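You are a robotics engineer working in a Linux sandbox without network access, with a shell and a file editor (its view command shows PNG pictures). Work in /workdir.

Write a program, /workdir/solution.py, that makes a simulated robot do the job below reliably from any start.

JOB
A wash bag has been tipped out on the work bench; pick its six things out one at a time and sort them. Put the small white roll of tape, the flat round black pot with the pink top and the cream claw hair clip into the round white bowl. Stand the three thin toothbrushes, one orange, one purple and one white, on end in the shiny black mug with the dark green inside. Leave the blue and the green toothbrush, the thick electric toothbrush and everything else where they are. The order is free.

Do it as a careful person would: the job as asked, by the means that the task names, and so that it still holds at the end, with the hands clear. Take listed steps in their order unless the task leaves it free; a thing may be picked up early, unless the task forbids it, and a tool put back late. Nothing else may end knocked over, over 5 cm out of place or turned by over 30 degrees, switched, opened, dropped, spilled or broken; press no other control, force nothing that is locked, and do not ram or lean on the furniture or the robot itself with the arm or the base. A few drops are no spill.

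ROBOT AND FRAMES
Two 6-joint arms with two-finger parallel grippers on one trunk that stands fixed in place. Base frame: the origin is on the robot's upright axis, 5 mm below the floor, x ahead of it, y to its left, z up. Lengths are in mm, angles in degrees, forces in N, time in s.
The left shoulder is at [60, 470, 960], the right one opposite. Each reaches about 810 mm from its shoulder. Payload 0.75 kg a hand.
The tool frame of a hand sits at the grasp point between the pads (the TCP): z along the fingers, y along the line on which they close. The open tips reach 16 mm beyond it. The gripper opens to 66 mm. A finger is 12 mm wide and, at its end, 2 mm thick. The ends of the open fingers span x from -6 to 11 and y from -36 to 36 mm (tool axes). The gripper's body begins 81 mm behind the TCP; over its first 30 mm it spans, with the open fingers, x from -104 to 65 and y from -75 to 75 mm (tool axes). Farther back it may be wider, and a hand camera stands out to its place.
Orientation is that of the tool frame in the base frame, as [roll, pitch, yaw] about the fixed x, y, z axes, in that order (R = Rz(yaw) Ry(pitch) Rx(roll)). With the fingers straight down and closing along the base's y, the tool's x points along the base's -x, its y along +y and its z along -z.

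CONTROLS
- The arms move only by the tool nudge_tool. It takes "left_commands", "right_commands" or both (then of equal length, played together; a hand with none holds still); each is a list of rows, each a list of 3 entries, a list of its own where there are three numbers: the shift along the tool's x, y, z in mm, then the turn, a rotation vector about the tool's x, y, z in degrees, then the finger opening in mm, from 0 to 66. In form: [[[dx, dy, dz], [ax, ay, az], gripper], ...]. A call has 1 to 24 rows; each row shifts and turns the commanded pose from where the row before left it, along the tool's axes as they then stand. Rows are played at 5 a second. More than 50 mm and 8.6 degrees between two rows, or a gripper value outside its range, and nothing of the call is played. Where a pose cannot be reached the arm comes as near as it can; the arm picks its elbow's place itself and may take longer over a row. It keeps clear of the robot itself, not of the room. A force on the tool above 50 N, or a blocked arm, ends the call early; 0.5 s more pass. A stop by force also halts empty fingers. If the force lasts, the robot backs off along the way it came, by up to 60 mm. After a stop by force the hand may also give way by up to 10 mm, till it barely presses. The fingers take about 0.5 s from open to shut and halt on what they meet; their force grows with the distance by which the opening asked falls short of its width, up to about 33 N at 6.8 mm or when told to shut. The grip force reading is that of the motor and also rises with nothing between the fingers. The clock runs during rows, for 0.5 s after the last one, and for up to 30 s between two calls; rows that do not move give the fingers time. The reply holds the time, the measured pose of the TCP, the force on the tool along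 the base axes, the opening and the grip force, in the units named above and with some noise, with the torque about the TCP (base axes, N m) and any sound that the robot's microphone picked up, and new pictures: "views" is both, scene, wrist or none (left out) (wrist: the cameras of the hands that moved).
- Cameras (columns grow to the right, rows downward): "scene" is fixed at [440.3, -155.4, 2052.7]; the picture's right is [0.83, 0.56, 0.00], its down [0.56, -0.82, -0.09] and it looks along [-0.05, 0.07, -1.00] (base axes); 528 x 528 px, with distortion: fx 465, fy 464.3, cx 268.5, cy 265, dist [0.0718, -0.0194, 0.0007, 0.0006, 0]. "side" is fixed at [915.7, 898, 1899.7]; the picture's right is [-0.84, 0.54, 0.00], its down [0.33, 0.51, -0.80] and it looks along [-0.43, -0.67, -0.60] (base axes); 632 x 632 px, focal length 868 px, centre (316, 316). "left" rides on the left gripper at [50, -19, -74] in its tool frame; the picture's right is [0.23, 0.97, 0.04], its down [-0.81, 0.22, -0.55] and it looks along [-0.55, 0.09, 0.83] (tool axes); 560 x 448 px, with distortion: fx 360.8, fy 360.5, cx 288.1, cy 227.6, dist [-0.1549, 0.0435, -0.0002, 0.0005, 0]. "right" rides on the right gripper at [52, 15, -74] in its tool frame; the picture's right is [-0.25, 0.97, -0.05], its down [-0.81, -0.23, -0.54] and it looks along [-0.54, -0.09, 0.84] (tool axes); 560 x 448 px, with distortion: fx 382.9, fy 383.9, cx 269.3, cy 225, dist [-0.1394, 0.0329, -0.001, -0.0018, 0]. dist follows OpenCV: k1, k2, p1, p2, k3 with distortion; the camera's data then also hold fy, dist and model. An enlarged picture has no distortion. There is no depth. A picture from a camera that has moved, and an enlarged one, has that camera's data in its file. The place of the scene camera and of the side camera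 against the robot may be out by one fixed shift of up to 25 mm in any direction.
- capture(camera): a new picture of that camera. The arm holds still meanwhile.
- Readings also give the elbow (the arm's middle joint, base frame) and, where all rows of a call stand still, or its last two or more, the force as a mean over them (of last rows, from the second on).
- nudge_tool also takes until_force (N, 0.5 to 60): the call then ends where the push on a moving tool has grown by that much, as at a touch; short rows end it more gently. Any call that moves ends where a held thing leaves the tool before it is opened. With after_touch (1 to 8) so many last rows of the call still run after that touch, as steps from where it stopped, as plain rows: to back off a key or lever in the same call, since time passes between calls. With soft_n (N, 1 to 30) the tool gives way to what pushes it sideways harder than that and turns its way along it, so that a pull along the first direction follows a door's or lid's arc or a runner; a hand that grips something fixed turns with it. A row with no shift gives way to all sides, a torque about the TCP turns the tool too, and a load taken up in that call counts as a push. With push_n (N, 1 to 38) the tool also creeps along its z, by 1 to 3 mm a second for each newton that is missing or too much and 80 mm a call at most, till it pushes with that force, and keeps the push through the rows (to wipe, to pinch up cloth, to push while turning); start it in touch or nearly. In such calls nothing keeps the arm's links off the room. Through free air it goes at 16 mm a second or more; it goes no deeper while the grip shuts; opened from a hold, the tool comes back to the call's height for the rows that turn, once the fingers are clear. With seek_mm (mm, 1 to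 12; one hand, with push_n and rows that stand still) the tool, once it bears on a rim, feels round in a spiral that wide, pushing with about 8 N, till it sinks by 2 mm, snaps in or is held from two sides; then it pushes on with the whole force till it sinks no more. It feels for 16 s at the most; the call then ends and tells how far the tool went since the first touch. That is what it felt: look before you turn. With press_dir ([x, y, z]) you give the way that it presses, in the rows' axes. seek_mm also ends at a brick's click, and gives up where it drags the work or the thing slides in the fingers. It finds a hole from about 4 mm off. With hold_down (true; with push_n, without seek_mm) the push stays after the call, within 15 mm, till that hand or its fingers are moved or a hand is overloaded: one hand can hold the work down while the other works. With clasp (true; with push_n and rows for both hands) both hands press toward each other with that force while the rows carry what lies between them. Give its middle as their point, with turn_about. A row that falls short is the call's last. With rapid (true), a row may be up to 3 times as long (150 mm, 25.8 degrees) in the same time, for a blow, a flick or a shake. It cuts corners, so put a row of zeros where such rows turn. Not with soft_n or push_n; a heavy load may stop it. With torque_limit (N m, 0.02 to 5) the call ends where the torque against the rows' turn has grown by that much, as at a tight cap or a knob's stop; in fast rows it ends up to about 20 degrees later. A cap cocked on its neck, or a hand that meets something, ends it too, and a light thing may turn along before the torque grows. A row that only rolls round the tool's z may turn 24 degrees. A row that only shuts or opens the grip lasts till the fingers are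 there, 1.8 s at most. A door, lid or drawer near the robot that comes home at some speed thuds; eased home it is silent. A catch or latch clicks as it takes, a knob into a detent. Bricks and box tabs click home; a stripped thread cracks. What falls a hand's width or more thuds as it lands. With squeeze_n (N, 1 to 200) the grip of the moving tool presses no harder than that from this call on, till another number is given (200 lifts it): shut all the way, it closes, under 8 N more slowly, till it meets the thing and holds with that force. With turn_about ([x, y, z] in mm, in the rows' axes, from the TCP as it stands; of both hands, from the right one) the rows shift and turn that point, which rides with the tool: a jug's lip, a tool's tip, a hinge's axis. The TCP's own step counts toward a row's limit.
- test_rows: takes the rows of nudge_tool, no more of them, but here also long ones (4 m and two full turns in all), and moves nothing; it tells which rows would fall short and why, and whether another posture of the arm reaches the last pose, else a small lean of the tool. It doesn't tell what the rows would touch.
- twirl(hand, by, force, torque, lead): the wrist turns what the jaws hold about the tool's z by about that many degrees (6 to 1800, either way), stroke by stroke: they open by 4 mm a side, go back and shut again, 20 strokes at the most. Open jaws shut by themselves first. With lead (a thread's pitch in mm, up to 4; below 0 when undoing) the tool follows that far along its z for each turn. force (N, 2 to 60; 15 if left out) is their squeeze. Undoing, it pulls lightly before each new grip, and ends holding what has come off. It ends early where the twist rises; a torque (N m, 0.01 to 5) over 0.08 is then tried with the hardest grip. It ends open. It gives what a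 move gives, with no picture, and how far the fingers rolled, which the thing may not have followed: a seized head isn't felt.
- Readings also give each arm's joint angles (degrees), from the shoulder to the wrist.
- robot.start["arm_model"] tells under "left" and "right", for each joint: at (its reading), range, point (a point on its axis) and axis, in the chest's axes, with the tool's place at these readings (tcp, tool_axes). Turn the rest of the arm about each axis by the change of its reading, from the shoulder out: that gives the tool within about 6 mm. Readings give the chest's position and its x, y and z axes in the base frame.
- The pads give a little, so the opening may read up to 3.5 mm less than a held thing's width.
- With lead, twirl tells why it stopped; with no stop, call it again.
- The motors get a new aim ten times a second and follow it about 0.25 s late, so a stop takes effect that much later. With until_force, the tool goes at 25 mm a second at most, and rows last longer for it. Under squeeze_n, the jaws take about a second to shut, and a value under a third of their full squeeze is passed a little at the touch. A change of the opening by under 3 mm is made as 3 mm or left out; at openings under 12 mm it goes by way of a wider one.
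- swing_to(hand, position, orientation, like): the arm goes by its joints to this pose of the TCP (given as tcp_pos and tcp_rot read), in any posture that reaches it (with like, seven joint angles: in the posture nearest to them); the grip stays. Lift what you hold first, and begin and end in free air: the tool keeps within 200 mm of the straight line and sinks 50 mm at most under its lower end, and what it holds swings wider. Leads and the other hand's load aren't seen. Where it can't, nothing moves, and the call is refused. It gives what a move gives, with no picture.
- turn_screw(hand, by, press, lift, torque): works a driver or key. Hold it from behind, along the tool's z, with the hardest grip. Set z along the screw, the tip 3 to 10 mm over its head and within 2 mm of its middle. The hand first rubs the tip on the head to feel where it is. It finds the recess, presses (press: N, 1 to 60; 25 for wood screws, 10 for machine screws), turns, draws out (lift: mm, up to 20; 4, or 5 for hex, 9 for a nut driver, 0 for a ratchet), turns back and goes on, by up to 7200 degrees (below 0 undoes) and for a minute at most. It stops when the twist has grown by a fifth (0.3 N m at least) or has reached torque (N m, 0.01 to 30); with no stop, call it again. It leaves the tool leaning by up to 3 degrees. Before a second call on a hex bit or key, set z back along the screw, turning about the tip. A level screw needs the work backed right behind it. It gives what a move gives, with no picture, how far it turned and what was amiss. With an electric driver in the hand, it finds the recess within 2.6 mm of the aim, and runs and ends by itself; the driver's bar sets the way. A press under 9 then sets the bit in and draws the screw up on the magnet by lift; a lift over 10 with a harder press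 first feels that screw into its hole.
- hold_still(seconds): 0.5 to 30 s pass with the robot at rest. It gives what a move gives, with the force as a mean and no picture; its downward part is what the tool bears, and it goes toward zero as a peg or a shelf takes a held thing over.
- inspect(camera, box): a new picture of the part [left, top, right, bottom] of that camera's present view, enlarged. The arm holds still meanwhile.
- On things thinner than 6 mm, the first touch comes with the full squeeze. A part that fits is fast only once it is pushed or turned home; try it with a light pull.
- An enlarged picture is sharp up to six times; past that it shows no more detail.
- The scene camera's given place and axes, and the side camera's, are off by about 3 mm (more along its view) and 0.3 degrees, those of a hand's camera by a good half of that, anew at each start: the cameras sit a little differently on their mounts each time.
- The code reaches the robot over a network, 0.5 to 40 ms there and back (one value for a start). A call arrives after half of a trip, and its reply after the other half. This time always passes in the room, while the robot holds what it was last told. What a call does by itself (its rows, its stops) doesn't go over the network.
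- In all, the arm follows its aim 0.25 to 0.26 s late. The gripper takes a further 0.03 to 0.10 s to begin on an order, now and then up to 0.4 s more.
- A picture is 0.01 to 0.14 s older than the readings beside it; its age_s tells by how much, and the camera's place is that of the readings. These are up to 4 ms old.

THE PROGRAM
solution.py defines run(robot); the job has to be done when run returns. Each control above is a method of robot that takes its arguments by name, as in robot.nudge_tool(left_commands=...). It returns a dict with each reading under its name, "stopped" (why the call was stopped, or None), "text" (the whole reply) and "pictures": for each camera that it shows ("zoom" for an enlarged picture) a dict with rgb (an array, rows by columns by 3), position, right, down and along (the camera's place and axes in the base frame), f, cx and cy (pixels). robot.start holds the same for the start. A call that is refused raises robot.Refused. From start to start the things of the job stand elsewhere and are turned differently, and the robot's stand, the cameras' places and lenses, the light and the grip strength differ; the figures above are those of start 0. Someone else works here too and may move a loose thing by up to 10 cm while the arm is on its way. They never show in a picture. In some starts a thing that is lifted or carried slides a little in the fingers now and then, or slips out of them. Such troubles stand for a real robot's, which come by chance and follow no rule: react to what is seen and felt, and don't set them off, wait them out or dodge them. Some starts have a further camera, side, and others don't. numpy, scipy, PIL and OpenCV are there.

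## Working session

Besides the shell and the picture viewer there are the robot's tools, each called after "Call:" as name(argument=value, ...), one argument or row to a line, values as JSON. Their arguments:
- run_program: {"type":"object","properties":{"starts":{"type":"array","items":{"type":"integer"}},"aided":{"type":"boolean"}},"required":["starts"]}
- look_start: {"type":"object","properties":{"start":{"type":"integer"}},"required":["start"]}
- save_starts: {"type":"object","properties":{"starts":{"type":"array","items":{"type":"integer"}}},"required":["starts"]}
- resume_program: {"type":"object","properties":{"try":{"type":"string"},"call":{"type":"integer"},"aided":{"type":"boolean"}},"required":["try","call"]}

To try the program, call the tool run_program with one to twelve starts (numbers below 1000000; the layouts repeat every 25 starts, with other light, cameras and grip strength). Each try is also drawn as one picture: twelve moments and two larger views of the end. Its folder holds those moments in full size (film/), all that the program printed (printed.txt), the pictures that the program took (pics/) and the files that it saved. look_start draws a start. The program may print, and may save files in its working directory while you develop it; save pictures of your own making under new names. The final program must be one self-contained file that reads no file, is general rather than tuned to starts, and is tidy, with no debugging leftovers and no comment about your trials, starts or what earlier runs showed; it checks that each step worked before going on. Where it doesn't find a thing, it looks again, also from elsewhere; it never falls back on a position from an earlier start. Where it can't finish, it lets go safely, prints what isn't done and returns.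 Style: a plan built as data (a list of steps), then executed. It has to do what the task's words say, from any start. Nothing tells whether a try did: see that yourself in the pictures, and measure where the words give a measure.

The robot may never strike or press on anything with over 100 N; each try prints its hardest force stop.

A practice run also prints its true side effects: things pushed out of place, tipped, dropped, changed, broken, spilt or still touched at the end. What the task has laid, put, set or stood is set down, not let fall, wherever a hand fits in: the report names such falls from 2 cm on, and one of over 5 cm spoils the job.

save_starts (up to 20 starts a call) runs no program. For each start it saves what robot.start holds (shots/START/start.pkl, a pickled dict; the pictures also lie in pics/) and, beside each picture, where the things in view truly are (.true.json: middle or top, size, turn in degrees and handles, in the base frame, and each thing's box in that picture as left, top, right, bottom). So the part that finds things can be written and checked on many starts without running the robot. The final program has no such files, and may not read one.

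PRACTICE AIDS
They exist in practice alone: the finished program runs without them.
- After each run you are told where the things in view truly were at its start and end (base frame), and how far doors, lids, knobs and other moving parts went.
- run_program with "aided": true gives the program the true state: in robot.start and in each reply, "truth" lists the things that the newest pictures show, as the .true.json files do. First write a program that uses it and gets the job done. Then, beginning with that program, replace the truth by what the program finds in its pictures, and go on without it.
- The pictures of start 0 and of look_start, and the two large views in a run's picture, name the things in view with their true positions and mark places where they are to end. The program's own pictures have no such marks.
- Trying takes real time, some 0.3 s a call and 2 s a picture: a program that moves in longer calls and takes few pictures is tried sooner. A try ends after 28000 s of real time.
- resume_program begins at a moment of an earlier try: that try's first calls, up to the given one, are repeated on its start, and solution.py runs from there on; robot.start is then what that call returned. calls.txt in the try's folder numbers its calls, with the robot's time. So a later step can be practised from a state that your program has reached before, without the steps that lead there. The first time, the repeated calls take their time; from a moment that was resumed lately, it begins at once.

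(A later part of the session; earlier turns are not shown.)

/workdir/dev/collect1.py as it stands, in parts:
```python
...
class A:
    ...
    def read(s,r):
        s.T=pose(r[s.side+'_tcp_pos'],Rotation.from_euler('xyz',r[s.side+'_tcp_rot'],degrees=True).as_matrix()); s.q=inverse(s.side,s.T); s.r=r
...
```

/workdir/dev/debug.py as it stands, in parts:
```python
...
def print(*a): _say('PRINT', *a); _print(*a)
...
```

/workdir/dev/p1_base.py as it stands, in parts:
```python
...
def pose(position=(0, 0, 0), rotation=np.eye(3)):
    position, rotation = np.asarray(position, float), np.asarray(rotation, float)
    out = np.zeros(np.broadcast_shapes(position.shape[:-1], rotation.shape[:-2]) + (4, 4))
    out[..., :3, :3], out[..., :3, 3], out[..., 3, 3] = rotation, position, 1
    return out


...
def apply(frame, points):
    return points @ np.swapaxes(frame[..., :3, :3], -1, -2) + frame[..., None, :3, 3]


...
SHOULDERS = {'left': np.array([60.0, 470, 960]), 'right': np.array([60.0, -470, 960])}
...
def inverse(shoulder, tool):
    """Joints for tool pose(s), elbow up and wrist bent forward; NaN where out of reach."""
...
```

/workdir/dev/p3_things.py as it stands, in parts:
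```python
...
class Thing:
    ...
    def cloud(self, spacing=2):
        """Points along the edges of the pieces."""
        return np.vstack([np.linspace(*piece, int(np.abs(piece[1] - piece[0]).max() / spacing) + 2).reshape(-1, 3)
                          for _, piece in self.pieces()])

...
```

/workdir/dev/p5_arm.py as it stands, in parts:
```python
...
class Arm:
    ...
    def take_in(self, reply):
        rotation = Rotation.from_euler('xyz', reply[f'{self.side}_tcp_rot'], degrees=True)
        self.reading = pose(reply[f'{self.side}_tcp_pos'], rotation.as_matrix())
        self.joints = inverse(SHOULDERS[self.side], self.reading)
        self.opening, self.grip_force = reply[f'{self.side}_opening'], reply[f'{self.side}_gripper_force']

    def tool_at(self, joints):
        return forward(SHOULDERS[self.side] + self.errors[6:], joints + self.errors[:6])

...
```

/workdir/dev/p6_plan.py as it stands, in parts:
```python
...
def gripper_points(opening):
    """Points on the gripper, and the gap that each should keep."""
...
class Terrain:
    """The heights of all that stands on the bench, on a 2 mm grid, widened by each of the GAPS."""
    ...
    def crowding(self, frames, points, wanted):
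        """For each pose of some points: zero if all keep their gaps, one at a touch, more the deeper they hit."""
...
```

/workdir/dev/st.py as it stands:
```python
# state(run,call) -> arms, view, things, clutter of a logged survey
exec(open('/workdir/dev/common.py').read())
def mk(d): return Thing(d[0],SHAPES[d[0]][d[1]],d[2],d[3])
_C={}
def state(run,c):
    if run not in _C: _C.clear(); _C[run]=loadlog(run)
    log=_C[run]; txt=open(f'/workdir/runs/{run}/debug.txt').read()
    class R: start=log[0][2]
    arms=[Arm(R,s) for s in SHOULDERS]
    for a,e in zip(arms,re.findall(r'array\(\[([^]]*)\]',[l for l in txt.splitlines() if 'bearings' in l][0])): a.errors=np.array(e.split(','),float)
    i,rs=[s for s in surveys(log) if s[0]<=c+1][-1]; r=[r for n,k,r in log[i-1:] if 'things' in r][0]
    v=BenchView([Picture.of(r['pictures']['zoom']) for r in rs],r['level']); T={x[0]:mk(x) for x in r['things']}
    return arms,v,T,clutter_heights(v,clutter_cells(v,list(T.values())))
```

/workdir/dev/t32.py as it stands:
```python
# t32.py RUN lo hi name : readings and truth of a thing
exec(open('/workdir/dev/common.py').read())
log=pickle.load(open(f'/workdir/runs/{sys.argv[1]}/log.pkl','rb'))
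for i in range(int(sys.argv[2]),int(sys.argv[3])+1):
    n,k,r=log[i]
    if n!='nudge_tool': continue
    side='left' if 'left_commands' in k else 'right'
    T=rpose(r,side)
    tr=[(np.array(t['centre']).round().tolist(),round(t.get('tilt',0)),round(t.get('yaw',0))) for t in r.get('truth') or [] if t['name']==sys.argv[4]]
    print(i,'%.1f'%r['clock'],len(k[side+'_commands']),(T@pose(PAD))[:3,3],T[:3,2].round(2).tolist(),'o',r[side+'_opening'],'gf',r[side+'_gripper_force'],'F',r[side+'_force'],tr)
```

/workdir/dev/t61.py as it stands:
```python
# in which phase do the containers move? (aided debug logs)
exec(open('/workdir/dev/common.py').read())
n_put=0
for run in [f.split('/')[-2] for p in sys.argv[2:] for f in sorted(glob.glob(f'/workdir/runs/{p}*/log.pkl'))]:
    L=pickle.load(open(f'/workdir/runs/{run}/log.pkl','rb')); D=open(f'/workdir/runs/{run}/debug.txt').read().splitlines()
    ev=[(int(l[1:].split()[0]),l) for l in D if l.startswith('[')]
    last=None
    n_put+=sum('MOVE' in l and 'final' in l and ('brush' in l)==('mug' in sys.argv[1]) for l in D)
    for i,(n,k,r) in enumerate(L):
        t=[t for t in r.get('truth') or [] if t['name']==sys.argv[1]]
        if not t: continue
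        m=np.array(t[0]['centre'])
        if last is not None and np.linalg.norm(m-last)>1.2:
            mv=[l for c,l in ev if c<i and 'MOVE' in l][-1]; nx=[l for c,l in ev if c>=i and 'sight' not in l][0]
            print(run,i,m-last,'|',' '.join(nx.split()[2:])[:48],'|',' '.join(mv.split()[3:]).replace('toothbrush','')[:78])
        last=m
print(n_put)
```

Call:
run_program(
  starts=[724,706,616,513,620,1024],
  aided=true,
)

```text
start 724: the program ran to its end; ended at 542 s after 344 calls; force stops 0; side effects: none; picture: runs/051_start724/film.png
truly, at the start (base frame, mm): tape roll middle [419.0, -141.0, 832.0], turned 91.0 degrees; washing bowl middle [455.0, 162.0, 848.0], turned -34.0 degrees; gel pot middle [331.0, -69.0, 828.0], turned -17.0 degrees; hair clip middle [345.0, -241.0, 838.0], turned -126.0 degrees; toothbrush middle [487.0, -204.0, 826.0], turned -92.0 degrees; tooth mug middle [319.0, -362.0, 867.0], turned 175.0 degrees; toothbrush middle [442.0, -175.0, 826.0], turned 81.0 degrees; toothbrush middle [398.0, -156.0, 826.0], turned 89.0 degrees; fifth hair clip jaw middle [335.0, -231.0, 837.0], turned to -0.0 degrees (shut 0.0, open 45.0); folded glasses middle [479.0, 557.0, 839.0], turned -105.0 degrees; cleaning cloth middle [423.0, 390.0, 822.0], its own corners [[507.0, 321.0, 822.0], [493.0, 470.0, 822.0], [343.0, 459.0, 822.0], [358.0, 309.0, 823.0]], 100% lying open; saline bottle cap middle [567.0, -253.0, 913.0], turned -65.0 degrees; pill crusher lever middle [503.0, -435.0, 911.0], turned to -75.0 degrees (shut -75.0, open 0.0); saline bottle middle [567.0, -253.0, 868.0], turned -65.0 degrees; scarf ring middle [615.0, 496.0, 826.0], turned 85.0 degrees; water jug middle [643.0, 324.0, 883.0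], turned 128.0 degrees
truly, at the end (base frame, mm): tape roll middle [452.0, 142.0, 831.0], turned 93.0 degrees; washing bowl middle [456.0, 163.0, 848.0], turned -35.0 degrees; gel pot middle [458.0, 183.0, 839.0], turned 136.0 degrees; hair clip middle [444.0, 149.0, 857.0], turned -29.0 degrees; toothbrush middle [297.0, -354.0, 900.0], turned -162.0 degrees; tooth mug middle [319.0, -362.0, 867.0], turned 175.0 degrees; toothbrush middle [302.0, -375.0, 899.0], turned -113.0 degrees; toothbrush middle [319.0, -385.0, 899.0], turned -122.0 degrees; pill crusher lever middle [503.0, -435.0, 911.0], turned to -75.0 degrees (shut -75.0, open 0.0); folded glasses middle [479.0, 557.0, 839.0], turned -105.0 degrees; tablet middle [490.0, -599.0, 826.0], turned -77.0 degrees; cleaning cloth middle [423.0, 390.0, 822.0], its own corners [[507.0, 321.0, 822.0], [493.0, 470.0, 822.0], [343.0, 459.0, 822.0], [358.0, 309.0, 823.0]], 100% lying open; second monday morning lid middle [278.0, -827.0, 839.0], turned to -0.0 degrees (shut 0.0, open 115.0); tablet middle [497.0, -630.0, 826.0], turned -77.0 degrees; pill crusher middle [495.0, -470.0, 839.0], turned -13.0 degrees; tablet middle [504.0, -661.0, 826.0], turned -77.0 degrees
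truly, parts that move: fifth hair clip jaw turns from 0 (shut) to 45 (open) degrees: -0 at the start, -0 to -0 on the way, -0 at the end; pill crusher lever turns from -75 (shut) to 0 (open) degrees: -75 at the start, -75 to -75 on the way, -75 at the end; second monday morning lid turns from 0 (shut) to 115 (open) degrees: -0 at the start, -0 to -0 on the way, -0 at the end; battery tester slider slides from 0 (shut) to 13 (open) mm: -0 at the start, -0 to -0 on the way, -0 at the end; dental drawer slides from 0 (shut) to 316 (open) mm: 0 at the start, 0 to 0 on the way, 0 at the end; tablet drawer slides from 0 (shut) to 316 (open) mm: 0 at the start, 0 to 0 on the way, 0 at the end
the bowl is no longer where it was

start 706: the program ran to its end; ended at 359 s after 256 calls; force stops 0; side effects: none; picture: runs/051_start706/film.png
truly, at the start (base frame, mm): tape roll middle [425.0, -84.0, 851.0], turned 91.0 degrees; washing bowl middle [428.0, 214.0, 866.0], turned -51.0 degrees; gel pot middle [362.0, 43.0, 844.0], turned -15.0 degrees; hair clip middle [307.0, -147.0, 855.0], turned 10.0 degrees; toothbrush middle [505.0, -139.0, 842.0], turned -87.0 degrees; tooth mug middle [371.0, -348.0, 883.0], turned 91.0 degrees; toothbrush middle [454.0, -110.0, 842.0], turned 98.0 degrees; toothbrush middle [409.0, -103.0, 842.0], turned 88.0 degrees; fifth hair clip jaw middle [307.0, -162.0, 855.0], turned to -0.0 degrees (shut 0.0, open 45.0); saline bottle cap middle [585.0, -215.0, 933.0], turned -82.0 degrees; saline bottle middle [585.0, -215.0, 886.0], turned -82.0 degrees; pill crusher lever middle [634.0, -361.0, 928.0], turned to -75.0 degrees (shut -75.0, open 0.0); rechargeable battery middle [596.0, 52.0, 846.0], turned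 -76.0 degrees; rechargeable battery middle [625.0, 60.0, 846.0], turned -76.0 degrees; pill crusher middle [641.0, -397.0, 855.0], turned 11.0 degrees; dental drawer middle [448.0, 23.0, 706.0], slid to 0.0 (shut 0.0, open 320.0)
truly, at the end (base frame, mm): tape roll middle [451.0, 214.0, 847.0], turned 153.0 degrees; washing bowl middle [427.0, 216.0, 866.0], turned -52.0 degrees; gel pot middle [410.0, 228.0, 856.0], turned 9.0 degrees; hair clip middle [444.0, 186.0, 872.0], turned -153.0 degrees; toothbrush middle [388.0, -331.0, 917.0], turned 88.0 degrees; tooth mug middle [371.0, -348.0, 883.0], turned 91.0 degrees; toothbrush middle [364.0, -327.0, 916.0], turned 139.0 degrees; toothbrush middle [348.0, -336.0, 915.0], turned 146.0 degrees; cleaning cloth middle [375.0, 456.0, 837.0], its own corners [[467.0, 394.0, 837.0], [437.0, 543.0, 837.0], [287.0, 517.0, 837.0], [317.0, 367.0, 838.0]], 100% lying open; second monday morning lid middle [350.0, -790.0, 854.0], turned to -0.0 degrees (shut 0.0, open 115.0); second tuesday morning lid middle [352.0, -816.0, 854.0], turned to -0.0 degrees (shut 0.0, open 115.0); tablet middle [523.0, -549.0, 841.0], turned -63.0 degrees; tablet middle [536.0, -575.0, 841.0], turned -63.0 degrees; second wednesday morning lid middle [355.0, -842.0, 854.0], turned to -0.0 degrees (shut 0.0, open 115.0); water jug middle [542.0, 383.0, 898.0], turned 48.0 degrees; tablet middle [549.0, -601.0, 841.0], turned -63.0 degrees
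truly, parts that move: fifth hair clip jaw turns from 0 (shut) to 45 (open) degrees: -0 at the start, -0 to -0 on the way, -0 at the end; pill crusher lever turns from -75 (shut) to 0 (open) degrees: -75 at the start, -75 to -75 on the way, -75 at the end; dental drawer slides from 0 (shut) to 320 (open) mm: 0 at the start, 0 to 0 on the way, 0 at the end; second monday morning lid turns from 0 (shut) to 115 (open) degrees: -0 at the start, -0 to -0 on the way, -0 at the end; second tuesday morning lid turns from 0 (shut) to 115 (open) degrees: -0 at the start, -0 to -0 on the way, -0 at the end; second wednesday morning lid turns from 0 (shut) to 115 (open) degrees: -0 at the start, -0 to -0 on the way, -0 at the end; battery tester slider slides from 0 (shut) to 14 (open) mm: -0 at the start, -0 to -0 on the way, -0 at the end

start 616: the program ran to its end; ended at 711 s after 443 calls; force stops 0; side effects: tooth mug was pushed out of place; picture: runs/051_start616/film.png
truly, at the start (base frame, mm): tape roll middle [496.0, -105.0, 926.0], turned 87.0 degrees; washing bowl middle [492.0, 242.0, 940.0], turned -169.0 degrees; gel pot middle [380.0, -18.0, 917.0], turned -24.0 degrees; hair clip middle [388.0, -178.0, 929.0], turned 163.0 degrees; toothbrush middle [553.0, -136.0, 916.0], turned 91.0 degrees; tooth mug middle [442.0, -387.0, 960.0], turned 137.0 degrees; toothbrush middle [510.0, -122.0, 916.0], turned 87.0 degrees; toothbrush middle [476.0, -119.0, 916.0], turned 87.0 degrees; fifth hair clip jaw middle [394.0, -164.0, 928.0], turned to -0.0 degrees (shut 0.0, open 45.0); cleaning cloth middle [476.0, 479.0, 911.0], its own corners [[571.0, 406.0, 911.0], [548.0, 569.0, 911.0], [385.0, 549.0, 911.0], [408.0, 386.0, 912.0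]], 100% lying open; folded glasses middle [529.0, 663.0, 930.0], turned -102.0 degrees; water jug middle [676.0, 475.0, 971.0], turned 124.0 degrees
truly, at the end (base frame, mm): tape roll middle [500.0, 236.0, 921.0], turned -15.0 degrees; washing bowl middle [481.0, 249.0, 940.0], turned -169.0 degrees; gel pot middle [461.0, 258.0, 930.0], turned -149.0 degrees; hair clip middle [503.0, 235.0, 951.0], turned -119.0 degrees; toothbrush middle [389.0, -489.0, 998.0], turned -105.0 degrees; tooth mug middle [377.0, -466.0, 960.0], turned 123.0 degrees; toothbrush middle [362.0, -488.0, 995.0], turned -130.0 degrees; toothbrush middle [354.0, -479.0, 990.0], turned -135.0 degrees; cleaning cloth middle [476.0, 479.0, 911.0], its own corners [[571.0, 406.0, 911.0], [548.0, 569.0, 911.0], [385.0, 549.0, 911.0], [408.0, 386.0, 912.0]], 100% lying open; second monday morning lid middle [372.0, -860.0, 929.0], turned to -0.0 degrees (shut 0.0, open 115.0); tablet middle [572.0, -645.0, 915.0], turned -111.0 degrees; tablet middle [585.0, -613.0, 915.0], turned -111.0 degrees; second tuesday morning lid middle [373.0, -887.0, 929.0], turned to -0.0 degrees (shut 0.0, open 115.0); tablet middle [597.0, -582.0, 915.0], turned -111.0 degrees; tablet dish middle [601.0, -620.0, 914.0], turned -111.0 degrees; tablet middle [605.0, -658.0, 915.0], turned -111.0 degrees
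truly, parts that move: fifth hair clip jaw turns from 0 (shut) to 45 (open) degrees: -0 at the start, -0 to 45 on the way, -0 at the end; second monday morning lid turns from 0 (shut) to 115 (open) degrees: -0 at the start, -0 to -0 on the way, -0 at the end; second tuesday morning lid turns from 0 (shut) to 115 (open) degrees: -0 at the start, -0 to -0 on the way, -0 at the end; second wednesday morning lid turns from 0 (shut) to 115 (open) degrees: -0 at the start, -0 to -0 on the way, -0 at the end; battery tester slider slides from 0 (shut) to 15 (open) mm: -0 at the start, -0 to -0 on the way, -0 at the end; pill crusher lever turns from -75 (shut) to 0 (open) degrees: -75 at the start, -75 to -75 on the way, -75 at the end; dental drawer slides from 0 (shut) to 345 (open) mm: 0 at the start, 0 to 0 on the way, 0 at the end
stopped in row 1 (left hand): the held thing left the tool; the commanded pose is now the measured one
the white toothbrush is not in sight
the white toothbrush is not in sight
the white toothbrush is not in sight
the white toothbrush is not in sight
not done: the white toothbrush is not in the mug

start 513: the program ran to its end; ended at 388 s after 257 calls; force stops 0; side effects: none; picture: runs/051_start513/film.png
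truly, at the start (base frame, mm): tape roll middle [411.0, -139.0, 824.0], turned 90.0 degrees; washing bowl middle [430.0, 47.0, 837.0], turned -148.0 degrees; gel pot middle [309.0, -104.0, 818.0], turned -107.0 degrees; hair clip middle [364.0, -283.0, 828.0], turned 138.0 degrees; toothbrush middle [490.0, -168.0, 817.0], turned 97.0 degrees; tooth mug middle [430.0, -439.0, 857.0], turned -40.0 degrees; toothbrush middle [445.0, -166.0, 817.0], turned 86.0 degrees; toothbrush middle [400.0, -164.0, 817.0], turned 97.0 degrees; saline bottle cap middle [536.0, -320.0, 914.0], turned -92.0 degrees; fifth hair clip jaw middle [374.0, -274.0, 827.0], turned to -0.0 degrees (shut 0.0, open 45.0); saline bottle middle [536.0, -320.0, 865.0], turned -92.0 degrees; cleaning cloth middle [452.0, 384.0, 813.0], its own corners [[532.0, 312.0, 813.0], [524.0, 460.0, 813.0], [376.0, 454.0, 813.0], [385.0, 306.0, 813.0]], 100% lying open; pill crusher lever middle [634.0, -448.0, 901.0], turned to -75.0 degrees (shut -75.0, open 0.0); folded glasses middle [513.0, 546.0, 829.0], turned -107.0 degrees; tablet middle [491.0, -592.0, 816.0], turned -137.0 degrees; tablet middle [470.0, -612.0, 816.0], turned -137.0 degrees
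truly, at the end (base frame, mm): tape roll middle [432.0, 38.0, 821.0], turned -39.0 degrees; washing bowl middle [433.0, 44.0, 837.0], turned -148.0 degrees; gel pot middle [435.0, 29.0, 837.0], turned -137.0 degrees; hair clip middle [425.0, 69.0, 844.0], turned -163.0 degrees; toothbrush middle [415.0, -458.0, 891.0], turned 86.0 degrees; tooth mug middle [429.0, -439.0, 857.0], turned -40.0 degrees; toothbrush middle [429.0, -459.0, 885.0], turned -94.0 degrees; toothbrush middle [439.0, -458.0, 888.0], turned -89.0 degrees; tablet middle [448.0, -632.0, 816.0], turned -137.0 degrees; second monday morning lid middle [265.0, -805.0, 830.0], turned to -0.0 degrees (shut 0.0, open 115.0); tablet middle [470.0, -612.0, 816.0], turned -137.0 degrees; tablet middle [471.0, -656.0, 816.0], turned -137.0 degrees; folded glasses middle [513.0, 546.0, 829.0], turned -107.0 degrees; tablet middle [491.0, -592.0, 816.0], turned -137.0 degrees; tablet dish middle [481.0, -624.0, 815.0], turned -137.0 degrees; second tuesday morning lid middle [264.0, -831.0, 830.0], turned to -0.0 degrees (shut 0.0, open 115.0)
truly, parts that move: fifth hair clip jaw turns from 0 (shut) to 45 (open) degrees: -0 at the start, -0 to -0 on the way, -0 at the end; pill crusher lever turns from -75 (shut) to 0 (open) degrees: -75 at the start, -75 to -75 on the way, -75 at the end; second monday morning lid turns from 0 (shut) to 115 (open) degrees: -0 at the start, -0 to -0 on the way, -0 at the end; second tuesday morning lid turns from 0 (shut) to 115 (open) degrees: -0 at the start, -0 to -0 on the way, -0 at the end; battery tester slider slides from 0 (shut) to 13 (open) mm: -0 at the start, -0 to -0 on the way, -0 at the end; dental drawer slides from 0 (shut) to 310 (open) mm: 0 at the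 start, 0 to 0 on the way, 0 at the end; second wednesday morning lid turns from 0 (shut) to 115 (open) degrees: -0 at the start, -0 to -0 on the way, -0 at the end; tablet drawer slides from 0 (shut) to 310 (open) mm: 0 at the start, 0 to 0 on the way, 0 at the end
the mug is no longer where it was

start 620: the program ran to its end; ended at 325 s after 250 calls; force stops 0; side effects: none; picture: runs/051_start620/film.png
truly, at the start (base frame, mm): tape roll middle [407.0, -122.0, 834.0], turned 89.0 degrees; washing bowl middle [421.0, 53.0, 850.0], turned -7.0 degrees; gel pot middle [354.0, -87.0, 830.0], turned 86.0 degrees; hair clip middle [324.0, -206.0, 840.0], turned 152.0 degrees; toothbrush middle [463.0, -148.0, 829.0], turned 81.0 degrees; tooth mug middle [456.0, -361.0, 870.0], turned 67.0 degrees; toothbrush middle [504.0, -167.0, 829.0], turned 84.0 degrees; toothbrush middle [424.0, -152.0, 829.0], turned 86.0 degrees; fifth hair clip jaw middle [332.0, -195.0, 840.0], turned to -0.0 degrees (shut 0.0, open 45.0); cleaning cloth middle [415.0, 406.0, 824.0], its own corners [[501.0, 338.0, 824.0], [483.0, 488.0, 824.0], [333.0, 472.0, 824.0], [352.0, 322.0, 825.0]], 100% lying open; folded glasses middle [466.0, 575.0, 841.0], turned -103.0 degrees; pill crusher lever middle [598.0, -395.0, 914.0], turned to -75.0 degrees (shut -75.0, open 0.0); saline bottle cap middle [633.0, -313.0, 923.0], turned -116.0 degrees; water jug middle [583.0, 321.0, 879.0], turned 112.0 degrees; scarf ring middle [602.0, 521.0, 829.0], turned 87.0 degrees
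truly, at the end (base frame, mm): tape roll middle [423.0, 50.0, 833.0], turned 175.0 degrees; washing bowl middle [421.0, 54.0, 850.0], turned -7.0 degrees; gel pot middle [444.0, 58.0, 849.0], turned 107.0 degrees; hair clip middle [394.0, 54.0, 857.0], turned -95.0 degrees; toothbrush middle [475.0, -378.0, 904.0], turned -85.0 degrees; tooth mug middle [456.0, -361.0, 870.0], turned 67.0 degrees; toothbrush middle [459.0, -380.0, 900.0], turned -94.0 degrees; toothbrush middle [444.0, -378.0, 901.0], turned -98.0 degrees; folded glasses middle [466.0, 575.0, 841.0], turned -103.0 degrees; cleaning cloth middle [415.0, 406.0, 824.0], its own corners [[501.0, 338.0, 824.0], [483.0, 488.0, 824.0], [333.0, 472.0, 824.0], [352.0, 322.0, 825.0]], 100% lying open; second monday morning lid middle [306.0, -819.0, 842.0], turned to -0.0 degrees (shut 0.0, open 115.0); tablet middle [503.0, -574.0, 828.0], turned -84.0 degrees; tablet middle [506.0, -604.0, 828.0], turned -84.0 degrees; tablet middle [509.0, -634.0, 828.0], turned -84.0 degrees; second tuesday morning lid middle [306.0, -845.0, 842.0], turned to -0.0 degrees (shut 0.0, open 115.0); tablet dish middle [522.0, -602.0, 827.0], turned -84.0 degrees
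truly, parts that move: fifth hair clip jaw turns from 0 (shut) to 45 (open) degrees: -0 at the start, -0 to 45 on the way, -0 at the end; pill crusher lever turns from -75 (shut) to 0 (open) degrees: -75 at the start, -75 to -75 on the way, -75 at the end; second monday morning lid turns from 0 (shut) to 115 (open) degrees: -0 at the start, -0 to -0 on the way, -0 at the end; second tuesday morning lid turns from 0 (shut) to 115 (open) degrees: -0 at the start, -0 to -0 on the way, -0 at the end; battery tester slider slides from 0 (shut) to 13 (open) mm: -0 at the start, -0 to -0 on the way, -0 at the end; nebuliser power switch turns from -11 (shut) to 11 (open) degrees: -11 at the start, -11 to -11 on the way, -11 at the end

start 1024: the program ran to its end; ended at 477 s after 343 calls; force stops 0; side effects: none; picture: runs/051_start1024/film.png
truly, at the start (base frame, mm): tape roll middle [424.0, -139.0, 831.0], turned 95.0 degrees; washing bowl middle [455.0, 162.0, 848.0], turned -34.0 degrees; gel pot middle [331.0, -69.0, 828.0], turned -17.0 degrees; hair clip middle [345.0, -241.0, 838.0], turned -126.0 degrees; toothbrush middle [487.0, -204.0, 826.0], turned -92.0 degrees; tooth mug middle [319.0, -362.0, 867.0], turned 175.0 degrees; toothbrush middle [442.0, -175.0, 826.0], turned 81.0 degrees; toothbrush middle [398.0, -156.0, 826.0], turned 89.0 degrees; fifth hair clip jaw middle [335.0, -231.0, 837.0], turned to -0.0 degrees (shut 0.0, open 45.0); saline bottle cap middle [567.0, -253.0, 913.0], turned -65.0 degrees; pill crusher lever middle [503.0, -435.0, 911.0], turned to -75.0 degrees (shut -75.0, open 0.0); saline bottle middle [567.0, -253.0, 868.0], turned -65.0 degrees; pill crusher middle [495.0, -470.0, 839.0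], turned -13.0 degrees; battery tester middle [620.0, -170.0, 833.0], turned -39.0 degrees; rechargeable battery middle [606.0, 21.0, 830.0], turned -111.0 degrees; battery tester slider middle [657.0, -178.0, 847.0], slid to -0.0 (shut 0.0, open 13.0)
truly, at the end (base frame, mm): tape roll middle [444.0, 143.0, 830.0], turned -35.0 degrees; washing bowl middle [455.0, 162.0, 848.0], turned -34.0 degrees; gel pot middle [458.0, 180.0, 839.0], turned 133.0 degrees; hair clip middle [454.0, 145.0, 857.0], turned 0.0 degrees; toothbrush middle [299.0, -368.0, 899.0], turned -133.0 degrees; tooth mug middle [319.0, -362.0, 867.0], turned 175.0 degrees; toothbrush middle [324.0, -386.0, 900.0], turned -115.0 degrees; toothbrush middle [306.0, -377.0, 895.0], turned -126.0 degrees; pill crusher lever middle [503.0, -435.0, 911.0], turned to -75.0 degrees (shut -75.0, open 0.0); tablet middle [490.0, -599.0, 826.0], turned -77.0 degrees; cleaning cloth middle [423.0, 390.0, 822.0], its own corners [[507.0, 321.0, 822.0], [493.0, 470.0, 822.0], [343.0, 459.0, 822.0], [358.0, 309.0, 823.0]], 100% lying open; second monday morning lid middle [278.0, -827.0, 839.0], turned to -0.0 degrees (shut 0.0, open 115.0); tablet middle [497.0, -630.0, 826.0], turned -77.0 degrees; pill crusher middle [495.0, -470.0, 839.0], turned -13.0 degrees; tablet middle [521.0, -592.0, 826.0], turned -77.0 degrees; tablet middle [504.0, -661.0, 826.0], turned -77.0 degrees
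truly, parts that move: fifth hair clip jaw turns from 0 (shut) to 45 (open) degrees: -0 at the start, -0 to 28.4 on the way, -0 at the end; pill crusher lever turns from -75 (shut) to 0 (open) degrees: -75 at the start, -75 to -75 on the way, -75 at the end; battery tester slider slides from 0 (shut) to 13 (open) mm: -0 at the start, -0 to -0 on the way, -0 at the end; dental drawer slides from 0 (shut) to 316 (open) mm: 0 at the start, 0 to 0 on the way, 0 at the end; tablet drawer slides from 0 (shut) to 316 (open) mm: 0 at the start, 0 to 0 on the way, 0 at the end; second monday morning lid turns from 0 (shut) to 115 (open) degrees: -0 at the start, -0 to -0 on the way, -0 at the end
the mug is no longer where it was
the bowl is no longer where it was
```

```bash
cd /workdir && export OMP_NUM_THREADS=1; python dev/t61.py 'tooth mug' 051_start616; grep -E "view|PRINT|MOVE|arrived|bare|SOUND|STOPPED|snapped mug" runs/051_start616/debug.txt | sed -E 's/bowl\[[^ ]* //; s/(tape|pot|clip)\*[^ ]* ?//g' | cut -c1-230 | head -60
```

```text
051_start616 210 [-65. -78.   0.] | arrived orange toothbrush True | orange  right final cost 3.1 5.1s grasp [20.9 0. 8.5] [0.0, -0.17, -0.98] open
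3
[28 44s] view 5.6s mug[448,-380,0]/29 pot[385,-7,0]/2 tape[502,-94,10]/0 oran[481,-108,0]/87 purp[516,-111,0]/87 whit[559,-125,0]/91 clip[395,-162,0]/163
[28 44s] MOVE tape right relay cost 6.5 8.9s grasp [ 0.   0.  10.1] [0.25, 0.43, -0.87] open 58 q [ 36.  27.  80.  14.  47. 147.] [  59.   45.   52.  -19.   59. -145.] goal [440.  60. 915.]
[57 106s] view 0.4s mug[448,-380,0]/29 pot[385,-7,0]/2 tape[439,62,0]/0 oran[481,-109,0]/87 purp[516,-111,0]/87 whit[559,-125,0]/91 clip[395,-162,0]/163
[57 106s] MOVE tape left final cost 2.1 6.3s grasp [0.  0.  9.3] [0.25, 0.07, -0.97] open 58 q [-54.  43.  52.  17.  81. 114.] [ -27.   23.   84.   -3.   59. -155.] goal [513. 240. 919.]
[90 156s]   arrived tape True
[90 156s] view 0.9s mug[448,-380,0]/29 pot[385,-7,0]/3 oran[481,-109,0]/87 purp[516,-111,0]/87 whit[559,-125,0]/91 clip[395,-162,0]/163 
[90 156s] MOVE pot left final cost 2.7 3.5s grasp [0.  0.  8.2] [0.13, -0.22, -0.97] open 66 q [-58.  40.  57.   3.  69.   5.] [-28.  34.  63.  -4.  97. 157.] goal [470. 254. 937.]
[124 200s]   arrived pot True
[124 200s] view 0.6s mug[448,-380,0]/29 oran[481,-109,0]/87 purp[516,-112,0]/87 whit[559,-125,0]/91 clip[395,-162,0]/163 
[124 200s] MOVE clip right relay cost 5.7 3.0s grasp [-7.3  0.  34.6] [0.31, -0.0, -0.95] open 57 q [35. 29. 71. 11. 93. 51.] [ 51.  39.  54.   9.  75. 138.] goal [405.  20. 915.]
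[152 236s] view 0.6s mug[448,-380,0]/29 oran[481,-109,0]/87 purp[516,-111,0]/87 whit[559,-125,0]/91 clip[405,23,0]/88 
[152 236s] MOVE clip left final cost 2.0 2.6s grasp [ 7.4  0.  34.8] [-0.16, 0.0, -0.99] open 57 q [ -52.   42.   48.   -3.   85. -134.] [-35.  33.  58.  12.  90.  90.] goal [511. 238. 936.]
[172 272s] STOPPED stopped in row 1 (left hand): the held thing left the tool; the commanded pose is now the measured one
[172 272s] SOUND heard: thud
[172 272s] PRINT stopped in row 1 (left hand): the held thing left the tool; the commanded pose is now the measured one
[186 283s]   arrived clip True
[186 283s] view 0.8s mug[448,-380,0]/29 oran[481,-109,0]/87 purp[516,-111,0]/87 whit[559,-125,0]/91 
[186 283s] MOVE orange toothbrush right final cost 3.1 5.1s grasp [20.9  0.   8.5] [0.0, -0.17, -0.98] open 26 q [ 45.  41.  54. -10.  80. -41.] [ -19.   15.  112.   70.  103. -136.] goal [ 418. -375. 1016.]
[199 313s]   snapped mug [-0.8 -0.3  0. ] 0.94 vis 0.93 was 0.90
[218 329s]   arrived orange toothbrush True
[218 329s] view 3.6s mug[383,-459,0]/5 purp[516,-111,0]/87 whit[559,-125,0]/91 oran*[361,-475,78]/-144
[218 329s] MOVE purple toothbrush right relay cost 5.3 7.4s grasp [20.9  0.   7.4] [0.31, -0.0, -0.95] open 26 q [ 35.  43.  52.  12.  76. 125.] [ 43.  42.  54.  -9. 103. -18.] goal [ 440. -140.  915.]
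[249 375s] view 2.1s mug[383,-459,0]/5 purp[443,-139,0]/-120 whit[559,-125,0]/91 oran*[361,-475,78]/-144
[249 375s] MOVE purple toothbrush right final cost 1.9 1.6s grasp [20.9  0.   8.3] [-0.59, 0.0, -0.81] open 26 q [ 33.  10. 112.  31.  31. 128.] [ 15.  11.  90. -35. 111. 132.] goal [ 385. -492. 1016.]
[262 398s]   snapped mug [ 1.3 -0.   0. ] 0.96 vis 0.69 was 0.88
[281 414s]   arrived purple toothbrush True
[281 414s] view 4.7s mug[383,-459,0]/4 whit[559,-125,0]/91 oran*[360,-475,79]/-132 purp*[369,-490,83]/-150
[281 414s] MOVE white toothbrush right relay cost 7.6 8.9s grasp [20.9  0.   9.6] [0.31, -0.17, -0.94] open 26 q [ 33.  43.  51.   8.  69. 118.] [28. 31. 73. 17. 70. 80.] goal [ 510. -180.  915.]
[283 434s]   bare 0.06
[307 455s] view 3.7s mug[383,-459,0]/1 whit[515,-180,0]/119 oran*[359,-475,79]/-132 purp*[369,-490,83]/-150
[307 455s] MOVE white toothbrush right final cost 3.1 1.1s grasp [20.9  0.   7.9] [-0.45, 0.0, -0.89] open 26 q [ 45.  45.  50. -29.  93. -74.] [ 23.  -0. 107. -48.  89. 111.] goal [ 405. -482. 1013.]
[309 466s]   bare 0.03
[320 483s]   snapped mug [ 0.5 -0.4  0. ] 0.89 vis 0.73 was 0.86
[339 498s] view 4.6s oran*[359,-475,79]/-132 purp*[369,-490,83]/-150
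[357 550s] PRINT the white toothbrush is not in sight
[365 550s] view 5.1s oran*[359,-475,79]/-132 purp*[369,-490,83]/-150
[383 604s] PRINT the white toothbrush is not in sight
[391 604s] view 5.0s oran*[359,-475,79]/-132 purp*[369,-490,83]/-150
[409 658s] PRINT the white toothbrush is not in sight
[417 658s] view 4.9s oran*[359,-475,79]/-132 purp*[369,-490,83]/-150
[435 711s] PRINT the white toothbrush is not in sight
[443 711s] view 5.0s oran*[359,-475,79]/-132 purp*[369,-490,83]/-150
[443 711s] PRINT not done: the white toothbrush is not in the mug
```

```bash
cd /workdir && export OMP_NUM_THREADS=1 && python dev/t32.py 051_start616 194 218 'tooth mug' | cut -c1-220; awk -F'[[ ]' '$2>=186 && $2<=212' runs/051_start616/debug.txt | grep -v view | cut -c1-200; python dev/t22.py 051_start616 339; cat dev/t22.py
```

```text
194 303.0 2 [ 480.1 -100.9  914.7] [0.18, -0.06, -0.98] o 11.5 gf 30.9 F [-17.1, -17.8, -0.2] [([442.0, -387.0, 960.0], 0, 137)]
195 305.0 7 [ 486.2 -100.6  971.3] [0.25, 0.01, -0.97] o 11.5 gf 31.0 F [7.5, 9.2, -3.6] [([442.0, -387.0, 960.0], 0, 137)]
196 310.5 24 [ 363.3 -354.9 1192.5] [0.08, 0.96, -0.26] o 11.5 gf 31.2 F [12.2, -2.0, 3.9] [([442.0, -387.0, 960.0], 0, 137)]
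197 311.9 4 [ 392.4 -392.4 1166.9] [0.15, 0.99, -0.04] o 11.5 gf 31.0 F [-3.4, 0.0, 0.6] [([442.0, -387.0, 960.0], 0, 137)]
199 312.6 1 [ 393.3 -392.4 1165.7] [0.15, 0.99, -0.03] o 11.5 gf 30.8 F [-5.4, 1.1, -0.9] [([442.0, -387.0, 960.0], 0, 137)]
200 313.7 2 [ 395.6 -390.1 1146.9] [0.11, 0.99, -0.05] o 11.5 gf 30.1 F [1.1, -0.1, 5.2] [([442.0, -387.0, 960.0], 0, 137)]
201 314.9 3 [ 400.8 -389.2 1108.8] [0.04, 1.0, -0.07] o 11.5 gf 31.0 F [1.5, -0.7, 3.9] [([442.0, -387.0, 960.0], 0, 137)]
202 316.0 3 [ 402.2 -387.8 1073.3] [-0.02, 1.0, -0.08] o 11.5 gf 31.2 F [-6.5, 2.4, 1.1] [([442.0, -387.0, 960.0], 0, 137)]
203 317.2 3 [ 405.8 -389.7 1035.1] [-0.06, 1.0, -0.07] o 11.5 gf 30.9 F [-0.7, -1.5, 3.8] [([442.0, -387.0, 960.0], 0, 137)]
204 317.9 1 [ 405.3 -390.1 1026.3] [-0.07, 0.99, -0.07] o 11.5 gf 31.4 F [-8.7, 1.9, 4.3] [([442.0, -387.0, 960.0], 0, 137)]
205 318.7 1 [ 408.2 -391.5 1028.3] [-0.08, 1.0, -0.06] o 11.5 gf 31.2 F [-12.4, 4.8, 0.2] [([442.0, -387.0, 960.0], 0, 137)]
206 319.6 2 [ 408.4 -391.5 1028.6] [-0.08, 1.0, -0.06] o 25.6 gf 0.0 F [-12.0, 4.3, 0.5] [([442.0, -387.0, 960.0], 0, 137)]
207 320.9 4 [ 411.6 -432.  1039.1] [0.01, 1.0, -0.03] o 25.6 gf 0.0 F [4.4, -2.0, -6.3] [([442.0, -387.0, 960.0], 0, 137)]
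208 322.1 2 [ 411.6 -432.4 1039.2] [0.01, 1.0, -0.03] o 55.4 gf 0.1 F [1.2, 1.0, -7.3] [([442.0, -387.0, 960.0], 0, 137)]
209 323.4 4 [ 414.2 -432.7 1072.2] [0.05, 1.0, -0.0] o 55.4 gf 0.2 F [3.4, 0.1, -7.1] [([442.0, -387.0, 960.0], 0, 137)]
210 328.9 24 [ 251.7 -560.8 1136. ] [0.01, 0.02, -1.0] o 55.4 gf 0.1 F [1.0, 0.2, -5.8] [([377.0, -465.0, 960.0], 0, 123)]
[186 283s]   arrived clip True
[186 283s] MOVE orange toothbrush right final cost 3.1 5.1s grasp [20.9  0.   8.5] [0.0, -0.17, -0.98] open 26 q [ 45.  41.  54. -10.  80. -41.] [ -19.   15.  112.   70.  103. -136.] goal [ 418. -375.
[189 298s] sight right True 0.75 [ 0.4 -0.7 -1.2  0.   0.2 -0. ]
[189 298s]   snapped orange toothbrush [-0.2 -0.3  0. ] 0.92 vis 0.36 was 0.90
[191 300s]   creep 15 miss [ 0.5 -0.2  2.3] turn [-0.6  0.2 -0. ]
[192 301s]   creep 4 miss [ 0.6 -0.2  1.4] turn [ 0.2 -0.5 -0. ]
[193 302s]   creep 0 miss [ 0.1 -0.6 -0.1] turn [ 0.3 -0.6  0. ]
[194 303s]   grip 0 -> 11.5
[199 313s] sight right False 0.00 [ 0. -0.  0.  0. -0.  0.]
[199 313s]   snapped mug [-0.8 -0.3  0. ] 0.94 vis 0.93 was 0.90
[200 314s]   creep 124 miss [-0.8  0.8 -2.8] turn [-5.   6.5  8.7]
[201 315s]   creep 90 miss [-2.5 -0.2  3.3] turn [-4.   4.1  5.1]
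[202 316s]   creep 50 miss [ 0.8 -2.   0.9] turn [-3.4  1.2  1.7]
[203 317s]   creep 10 miss [-2.  -0.9  0.5] turn [-3.4  0.3 -0.3]
[204 318s]   creep 0 miss [-0.5 -0.8 -0.1] turn [-3.4 -0.2 -1. ]
[204 318s]   creep 0 miss [-0.5 -0.8 -0.1] turn [-3.4 -0.2 -1. ]
[206 320s]   grip 26 -> 25.6
[208 322s]   grip 56 -> 55.4
# t22.py RUN call [RUN call..]: bench view with logged things at a survey
exec(open('/workdir/dev/common.py').read())
def mk(d): return Thing(d[0],SHAPES[d[0]][d[1]],d[2],d[3])
ims=[]; a=sys.argv[1:]
for run,c in zip(a[::2],a[1::2]):
    log=loadlog(run); i,rs=min(surveys(log),key=lambda s:abs(s[0]-int(c)))
    r=[r for n,k,r in log[i-1:] if 'things' in r][0]
    v=BenchView([Picture.of(r['pictures']['zoom']) for r in rs],r['level']); im=bgr(v)
    for x in map(mk,r['things']):
        cs,_=cv2.findContours(covered(v,[x]).astype(np.uint8),0,1); cv2.drawContours(im,cs,-1,(0,255,0),1)
    ims.append(im[90:470,200:1000])
cv2.imwrite('/tmp/a.png',np.vstack(ims))
```

View /tmp/a.png

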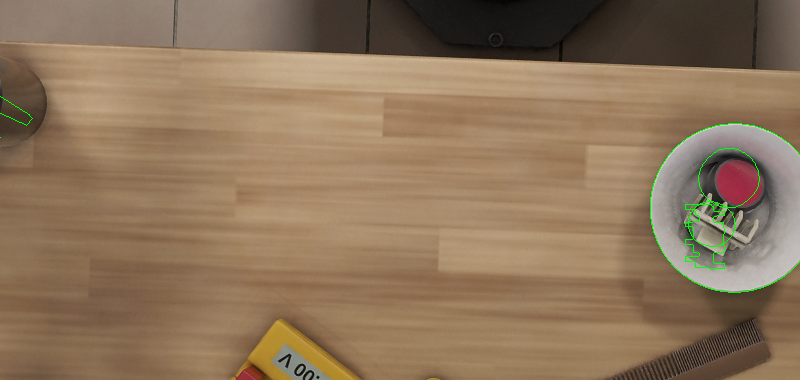

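```bash
cd /workdir && export OMP_NUM_THREADS=1 && cat > dev/t88.py <<'EOF'
exec(open('/workdir/dev/st.py').read())
run,c0,c=sys.argv[1],int(sys.argv[2]),int(sys.argv[3])
arms,v,T,cl=state(run,c0); log=_C[run]; arm=arms[1]
for i in range(c-6,c+1):
    print(i,[(t['centre'],t['yaw'],t['tilt'],t['foot_top_z']) for t in log[i][2]['truth'] if t['name']=='toothbrush' and t['centre'][2]>v.level+30],log[i][2]['right_joint angles'])
arm.take_in(log[c-1][2]); tool=arm.reading; P,G=gripper_points(56); mug=T['mug']; ter=Terrain(v,cl,list(T.values()))
print('mug',mug.place,mug.radius,mug.height)
for d,a,g in [[[0,0,0],[0,0,0],0]]+log[c][1]['right_commands'][:14]:
    tool=tool@pose(d,Rotation.from_rotvec(a,degrees=True).as_matrix()); q=inverse(SHOULDERS['right'],tool); t=arm.tool_at(q); p=apply(t,P)
    dist=np.linalg.norm(p[:,None]-mug.cloud(5),axis=-1).min(axis=1)
    print(q,t[:3,3],'x',t[:3,0],'gap %.0f'%dist.min(),P[dist.argmin()],p[dist.argmin()],'crowd %.2f'%ter.crowding((pose(-12*Z)@t)[None],P,34)[0])
EOF
python dev/t88.py 051_start616 186 210; sed -i 's/im\[90:470,200:1000\]/im[70:450,:1000]/' dev/t22.py; python dev/t22.py 051_start616 218 051_start616 307 051_start616 339; python -c "
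import cv2,numpy as np; a=cv2.imread('/tmp/a.png'); cv2.imwrite('/tmp/a.png',cv2.resize(np.hstack([a[i*380:i*380+240,:300] for i in range(3)]),None,fx=1.5,fy=1.5))"
```

```text
204 [([415.0, -400.0, 1008.0], 164.0, 88, [912.0, 1105.0])] [-19.9, 17.4, 0.0, 110.4, 71.3, 106.1, -137.1]
205 [([418.0, -401.0, 1010.0], 169.0, 88, [914.0, 1107.0])] [-19.9, 18.0, 0.0, 109.6, 71.8, 106.6, -137.1]
206 [([413.0, -402.0, 1007.0], 177.0, 89, [911.0, 1103.0])] [-19.9, 18.1, 0.0, 109.5, 71.9, 106.7, -137.1]
207 [([428.0, -416.0, 996.0], -125.0, 120, [909.0, 1083.0])] [-26.5, 18.0, 0.0, 108.8, 72.6, 109.3, -137.1]
208 [([427.0, -408.0, 990.0], -128.0, 127, [908.0, 1071.0])] [-26.5, 17.9, 0.0, 108.8, 72.6, 109.3, -137.1]
209 [([430.0, -409.0, 990.0], -125.0, 127, [908.0, 1072.0])] [-27.0, 14.1, 0.0, 108.3, 76.4, 109.8, -132.7]
210 [([358.0, -482.0, 990.0], -143.0, 127, [908.0, 1071.0])] [-26.6, -24.7, 0.0, 97.2, 1.3, 107.6, -1.4]
mug [ 447.8 -380.4  914.4] 47.52256115220186 102.19905624129433
[ -27.    14.1  108.3   76.4  109.8 -132.7] [ 423.4 -443.7 1088.6] x [ 0.2  0.  -1. ] gap 63 [ 7.4 29.6 16. ] [ 397.4 -424.4 1076.8] crowd 0.00
[ -27.    14.1  108.3   76.4  109.8 -132.7] [ 423.4 -443.7 1088.6] x [ 0.2  0.  -1. ] gap 63 [ 7.4 29.6 16. ] [ 397.4 -424.4 1076.8] crowd 0.00
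[ -26.9   12.4  107.8   73.   109.7 -126.7] [ 415.3 -441.8 1089.9] x [ 0.1 -0.1 -1. ] gap 67 [  8.8 -33.6   8. ] [ 450.  -436.9 1083.3] crowd 0.00
[ -26.8   10.6  107.3   69.5  109.6 -120.7] [ 407.4 -440.7 1090.8] x [-0.  -0.1 -1. ] gap 65 [  8.8 -33.6   8. ] [ 441.2 -435.6 1080.7] crowd 0.00
[ -26.8    8.9  106.8   66.1  109.5 -114.7] [ 399.5 -440.4 1091.6] x [-0.1 -0.2 -1. ] gap 62 [  7.4 -29.6  16. ] [ 428.6 -427.4 1078.5] crowd 0.00
[ -26.7    7.1  106.3   62.6  109.4 -108.8] [ 391.9 -441.  1092.2] x [-0.2 -0.2 -1. ] gap 60 [  7.4 -29.6  16. ] [ 419.5 -428.8 1075.7] crowd 0.00
[ -26.6    5.4  105.8   59.2  109.3 -102.8] [ 384.3 -442.4 1092.8] x [-0.3 -0.3 -0.9] gap 59 [  7.4 -29.6  16. ] [ 410.4 -431.6 1073. ] crowd 0.00
[-26.6   3.6 105.3  55.7 109.2 -96.8] [ 377.  -444.5 1093.3] x [-0.4 -0.4 -0.9] gap 59 [  7.4 -29.6  16. ] [ 401.3 -435.7 1070.6] crowd 0.00
[-26.5   1.9 104.8  52.3 109.1 -90.8] [ 369.8 -447.4 1094. ] x [-0.4 -0.4 -0.8] gap 63 [  7.4 -29.6  16. ] [ 392.3 -440.9 1068.7] crowd 0.00
[-26.5   0.2 104.3  48.8 109.  -84.8] [ 362.7 -451.1 1094.9] x [-0.5 -0.4 -0.7] gap 68 [  7.4 -29.6  16. ] [ 383.2 -447.3 1067.4] crowd 0.00
[-26.4  -1.6 103.8  45.4 108.9 -78.8] [ 355.8 -455.5 1096. ] x [-0.6 -0.5 -0.6] gap 75 [ -2.6 -29.6  16. ] [ 380.1 -449.9 1073.3] crowd 0.00
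[-26.4  -3.3 103.3  42.  108.8 -72.8] [ 349.1 -460.5 1097.4] x [-0.7 -0.5 -0.6] gap 83 [ -2.6 -29.6  16. ] [ 371.8 -457.9 1072.6] crowd 0.00
[-26.3  -5.1 102.8  38.5 108.7 -66.8] [ 342.4 -466.1 1099.2] x [-0.7 -0.5 -0.5] gap 92 [ -2.6 -29.6  16. ] [ 363.4 -466.8 1072.8] crowd 0.00
[-26.3  -6.8 102.3  35.1 108.6 -60.9] [ 335.8 -472.3 1101.5] x [-0.8 -0.5 -0.4] gap 104 [ -2.6 -29.6  16. ] [ 354.8 -476.5 1073.9] crowd 0.00
[-26.2  -8.6 101.8  31.6 108.5 -54.9] [ 329.2 -479.  1104.2] x [-0.8 -0.4 -0.3] gap 116 [ -2.6 -29.6  16. ] [ 346.2 -486.7 1076. ] crowd 0.00
```

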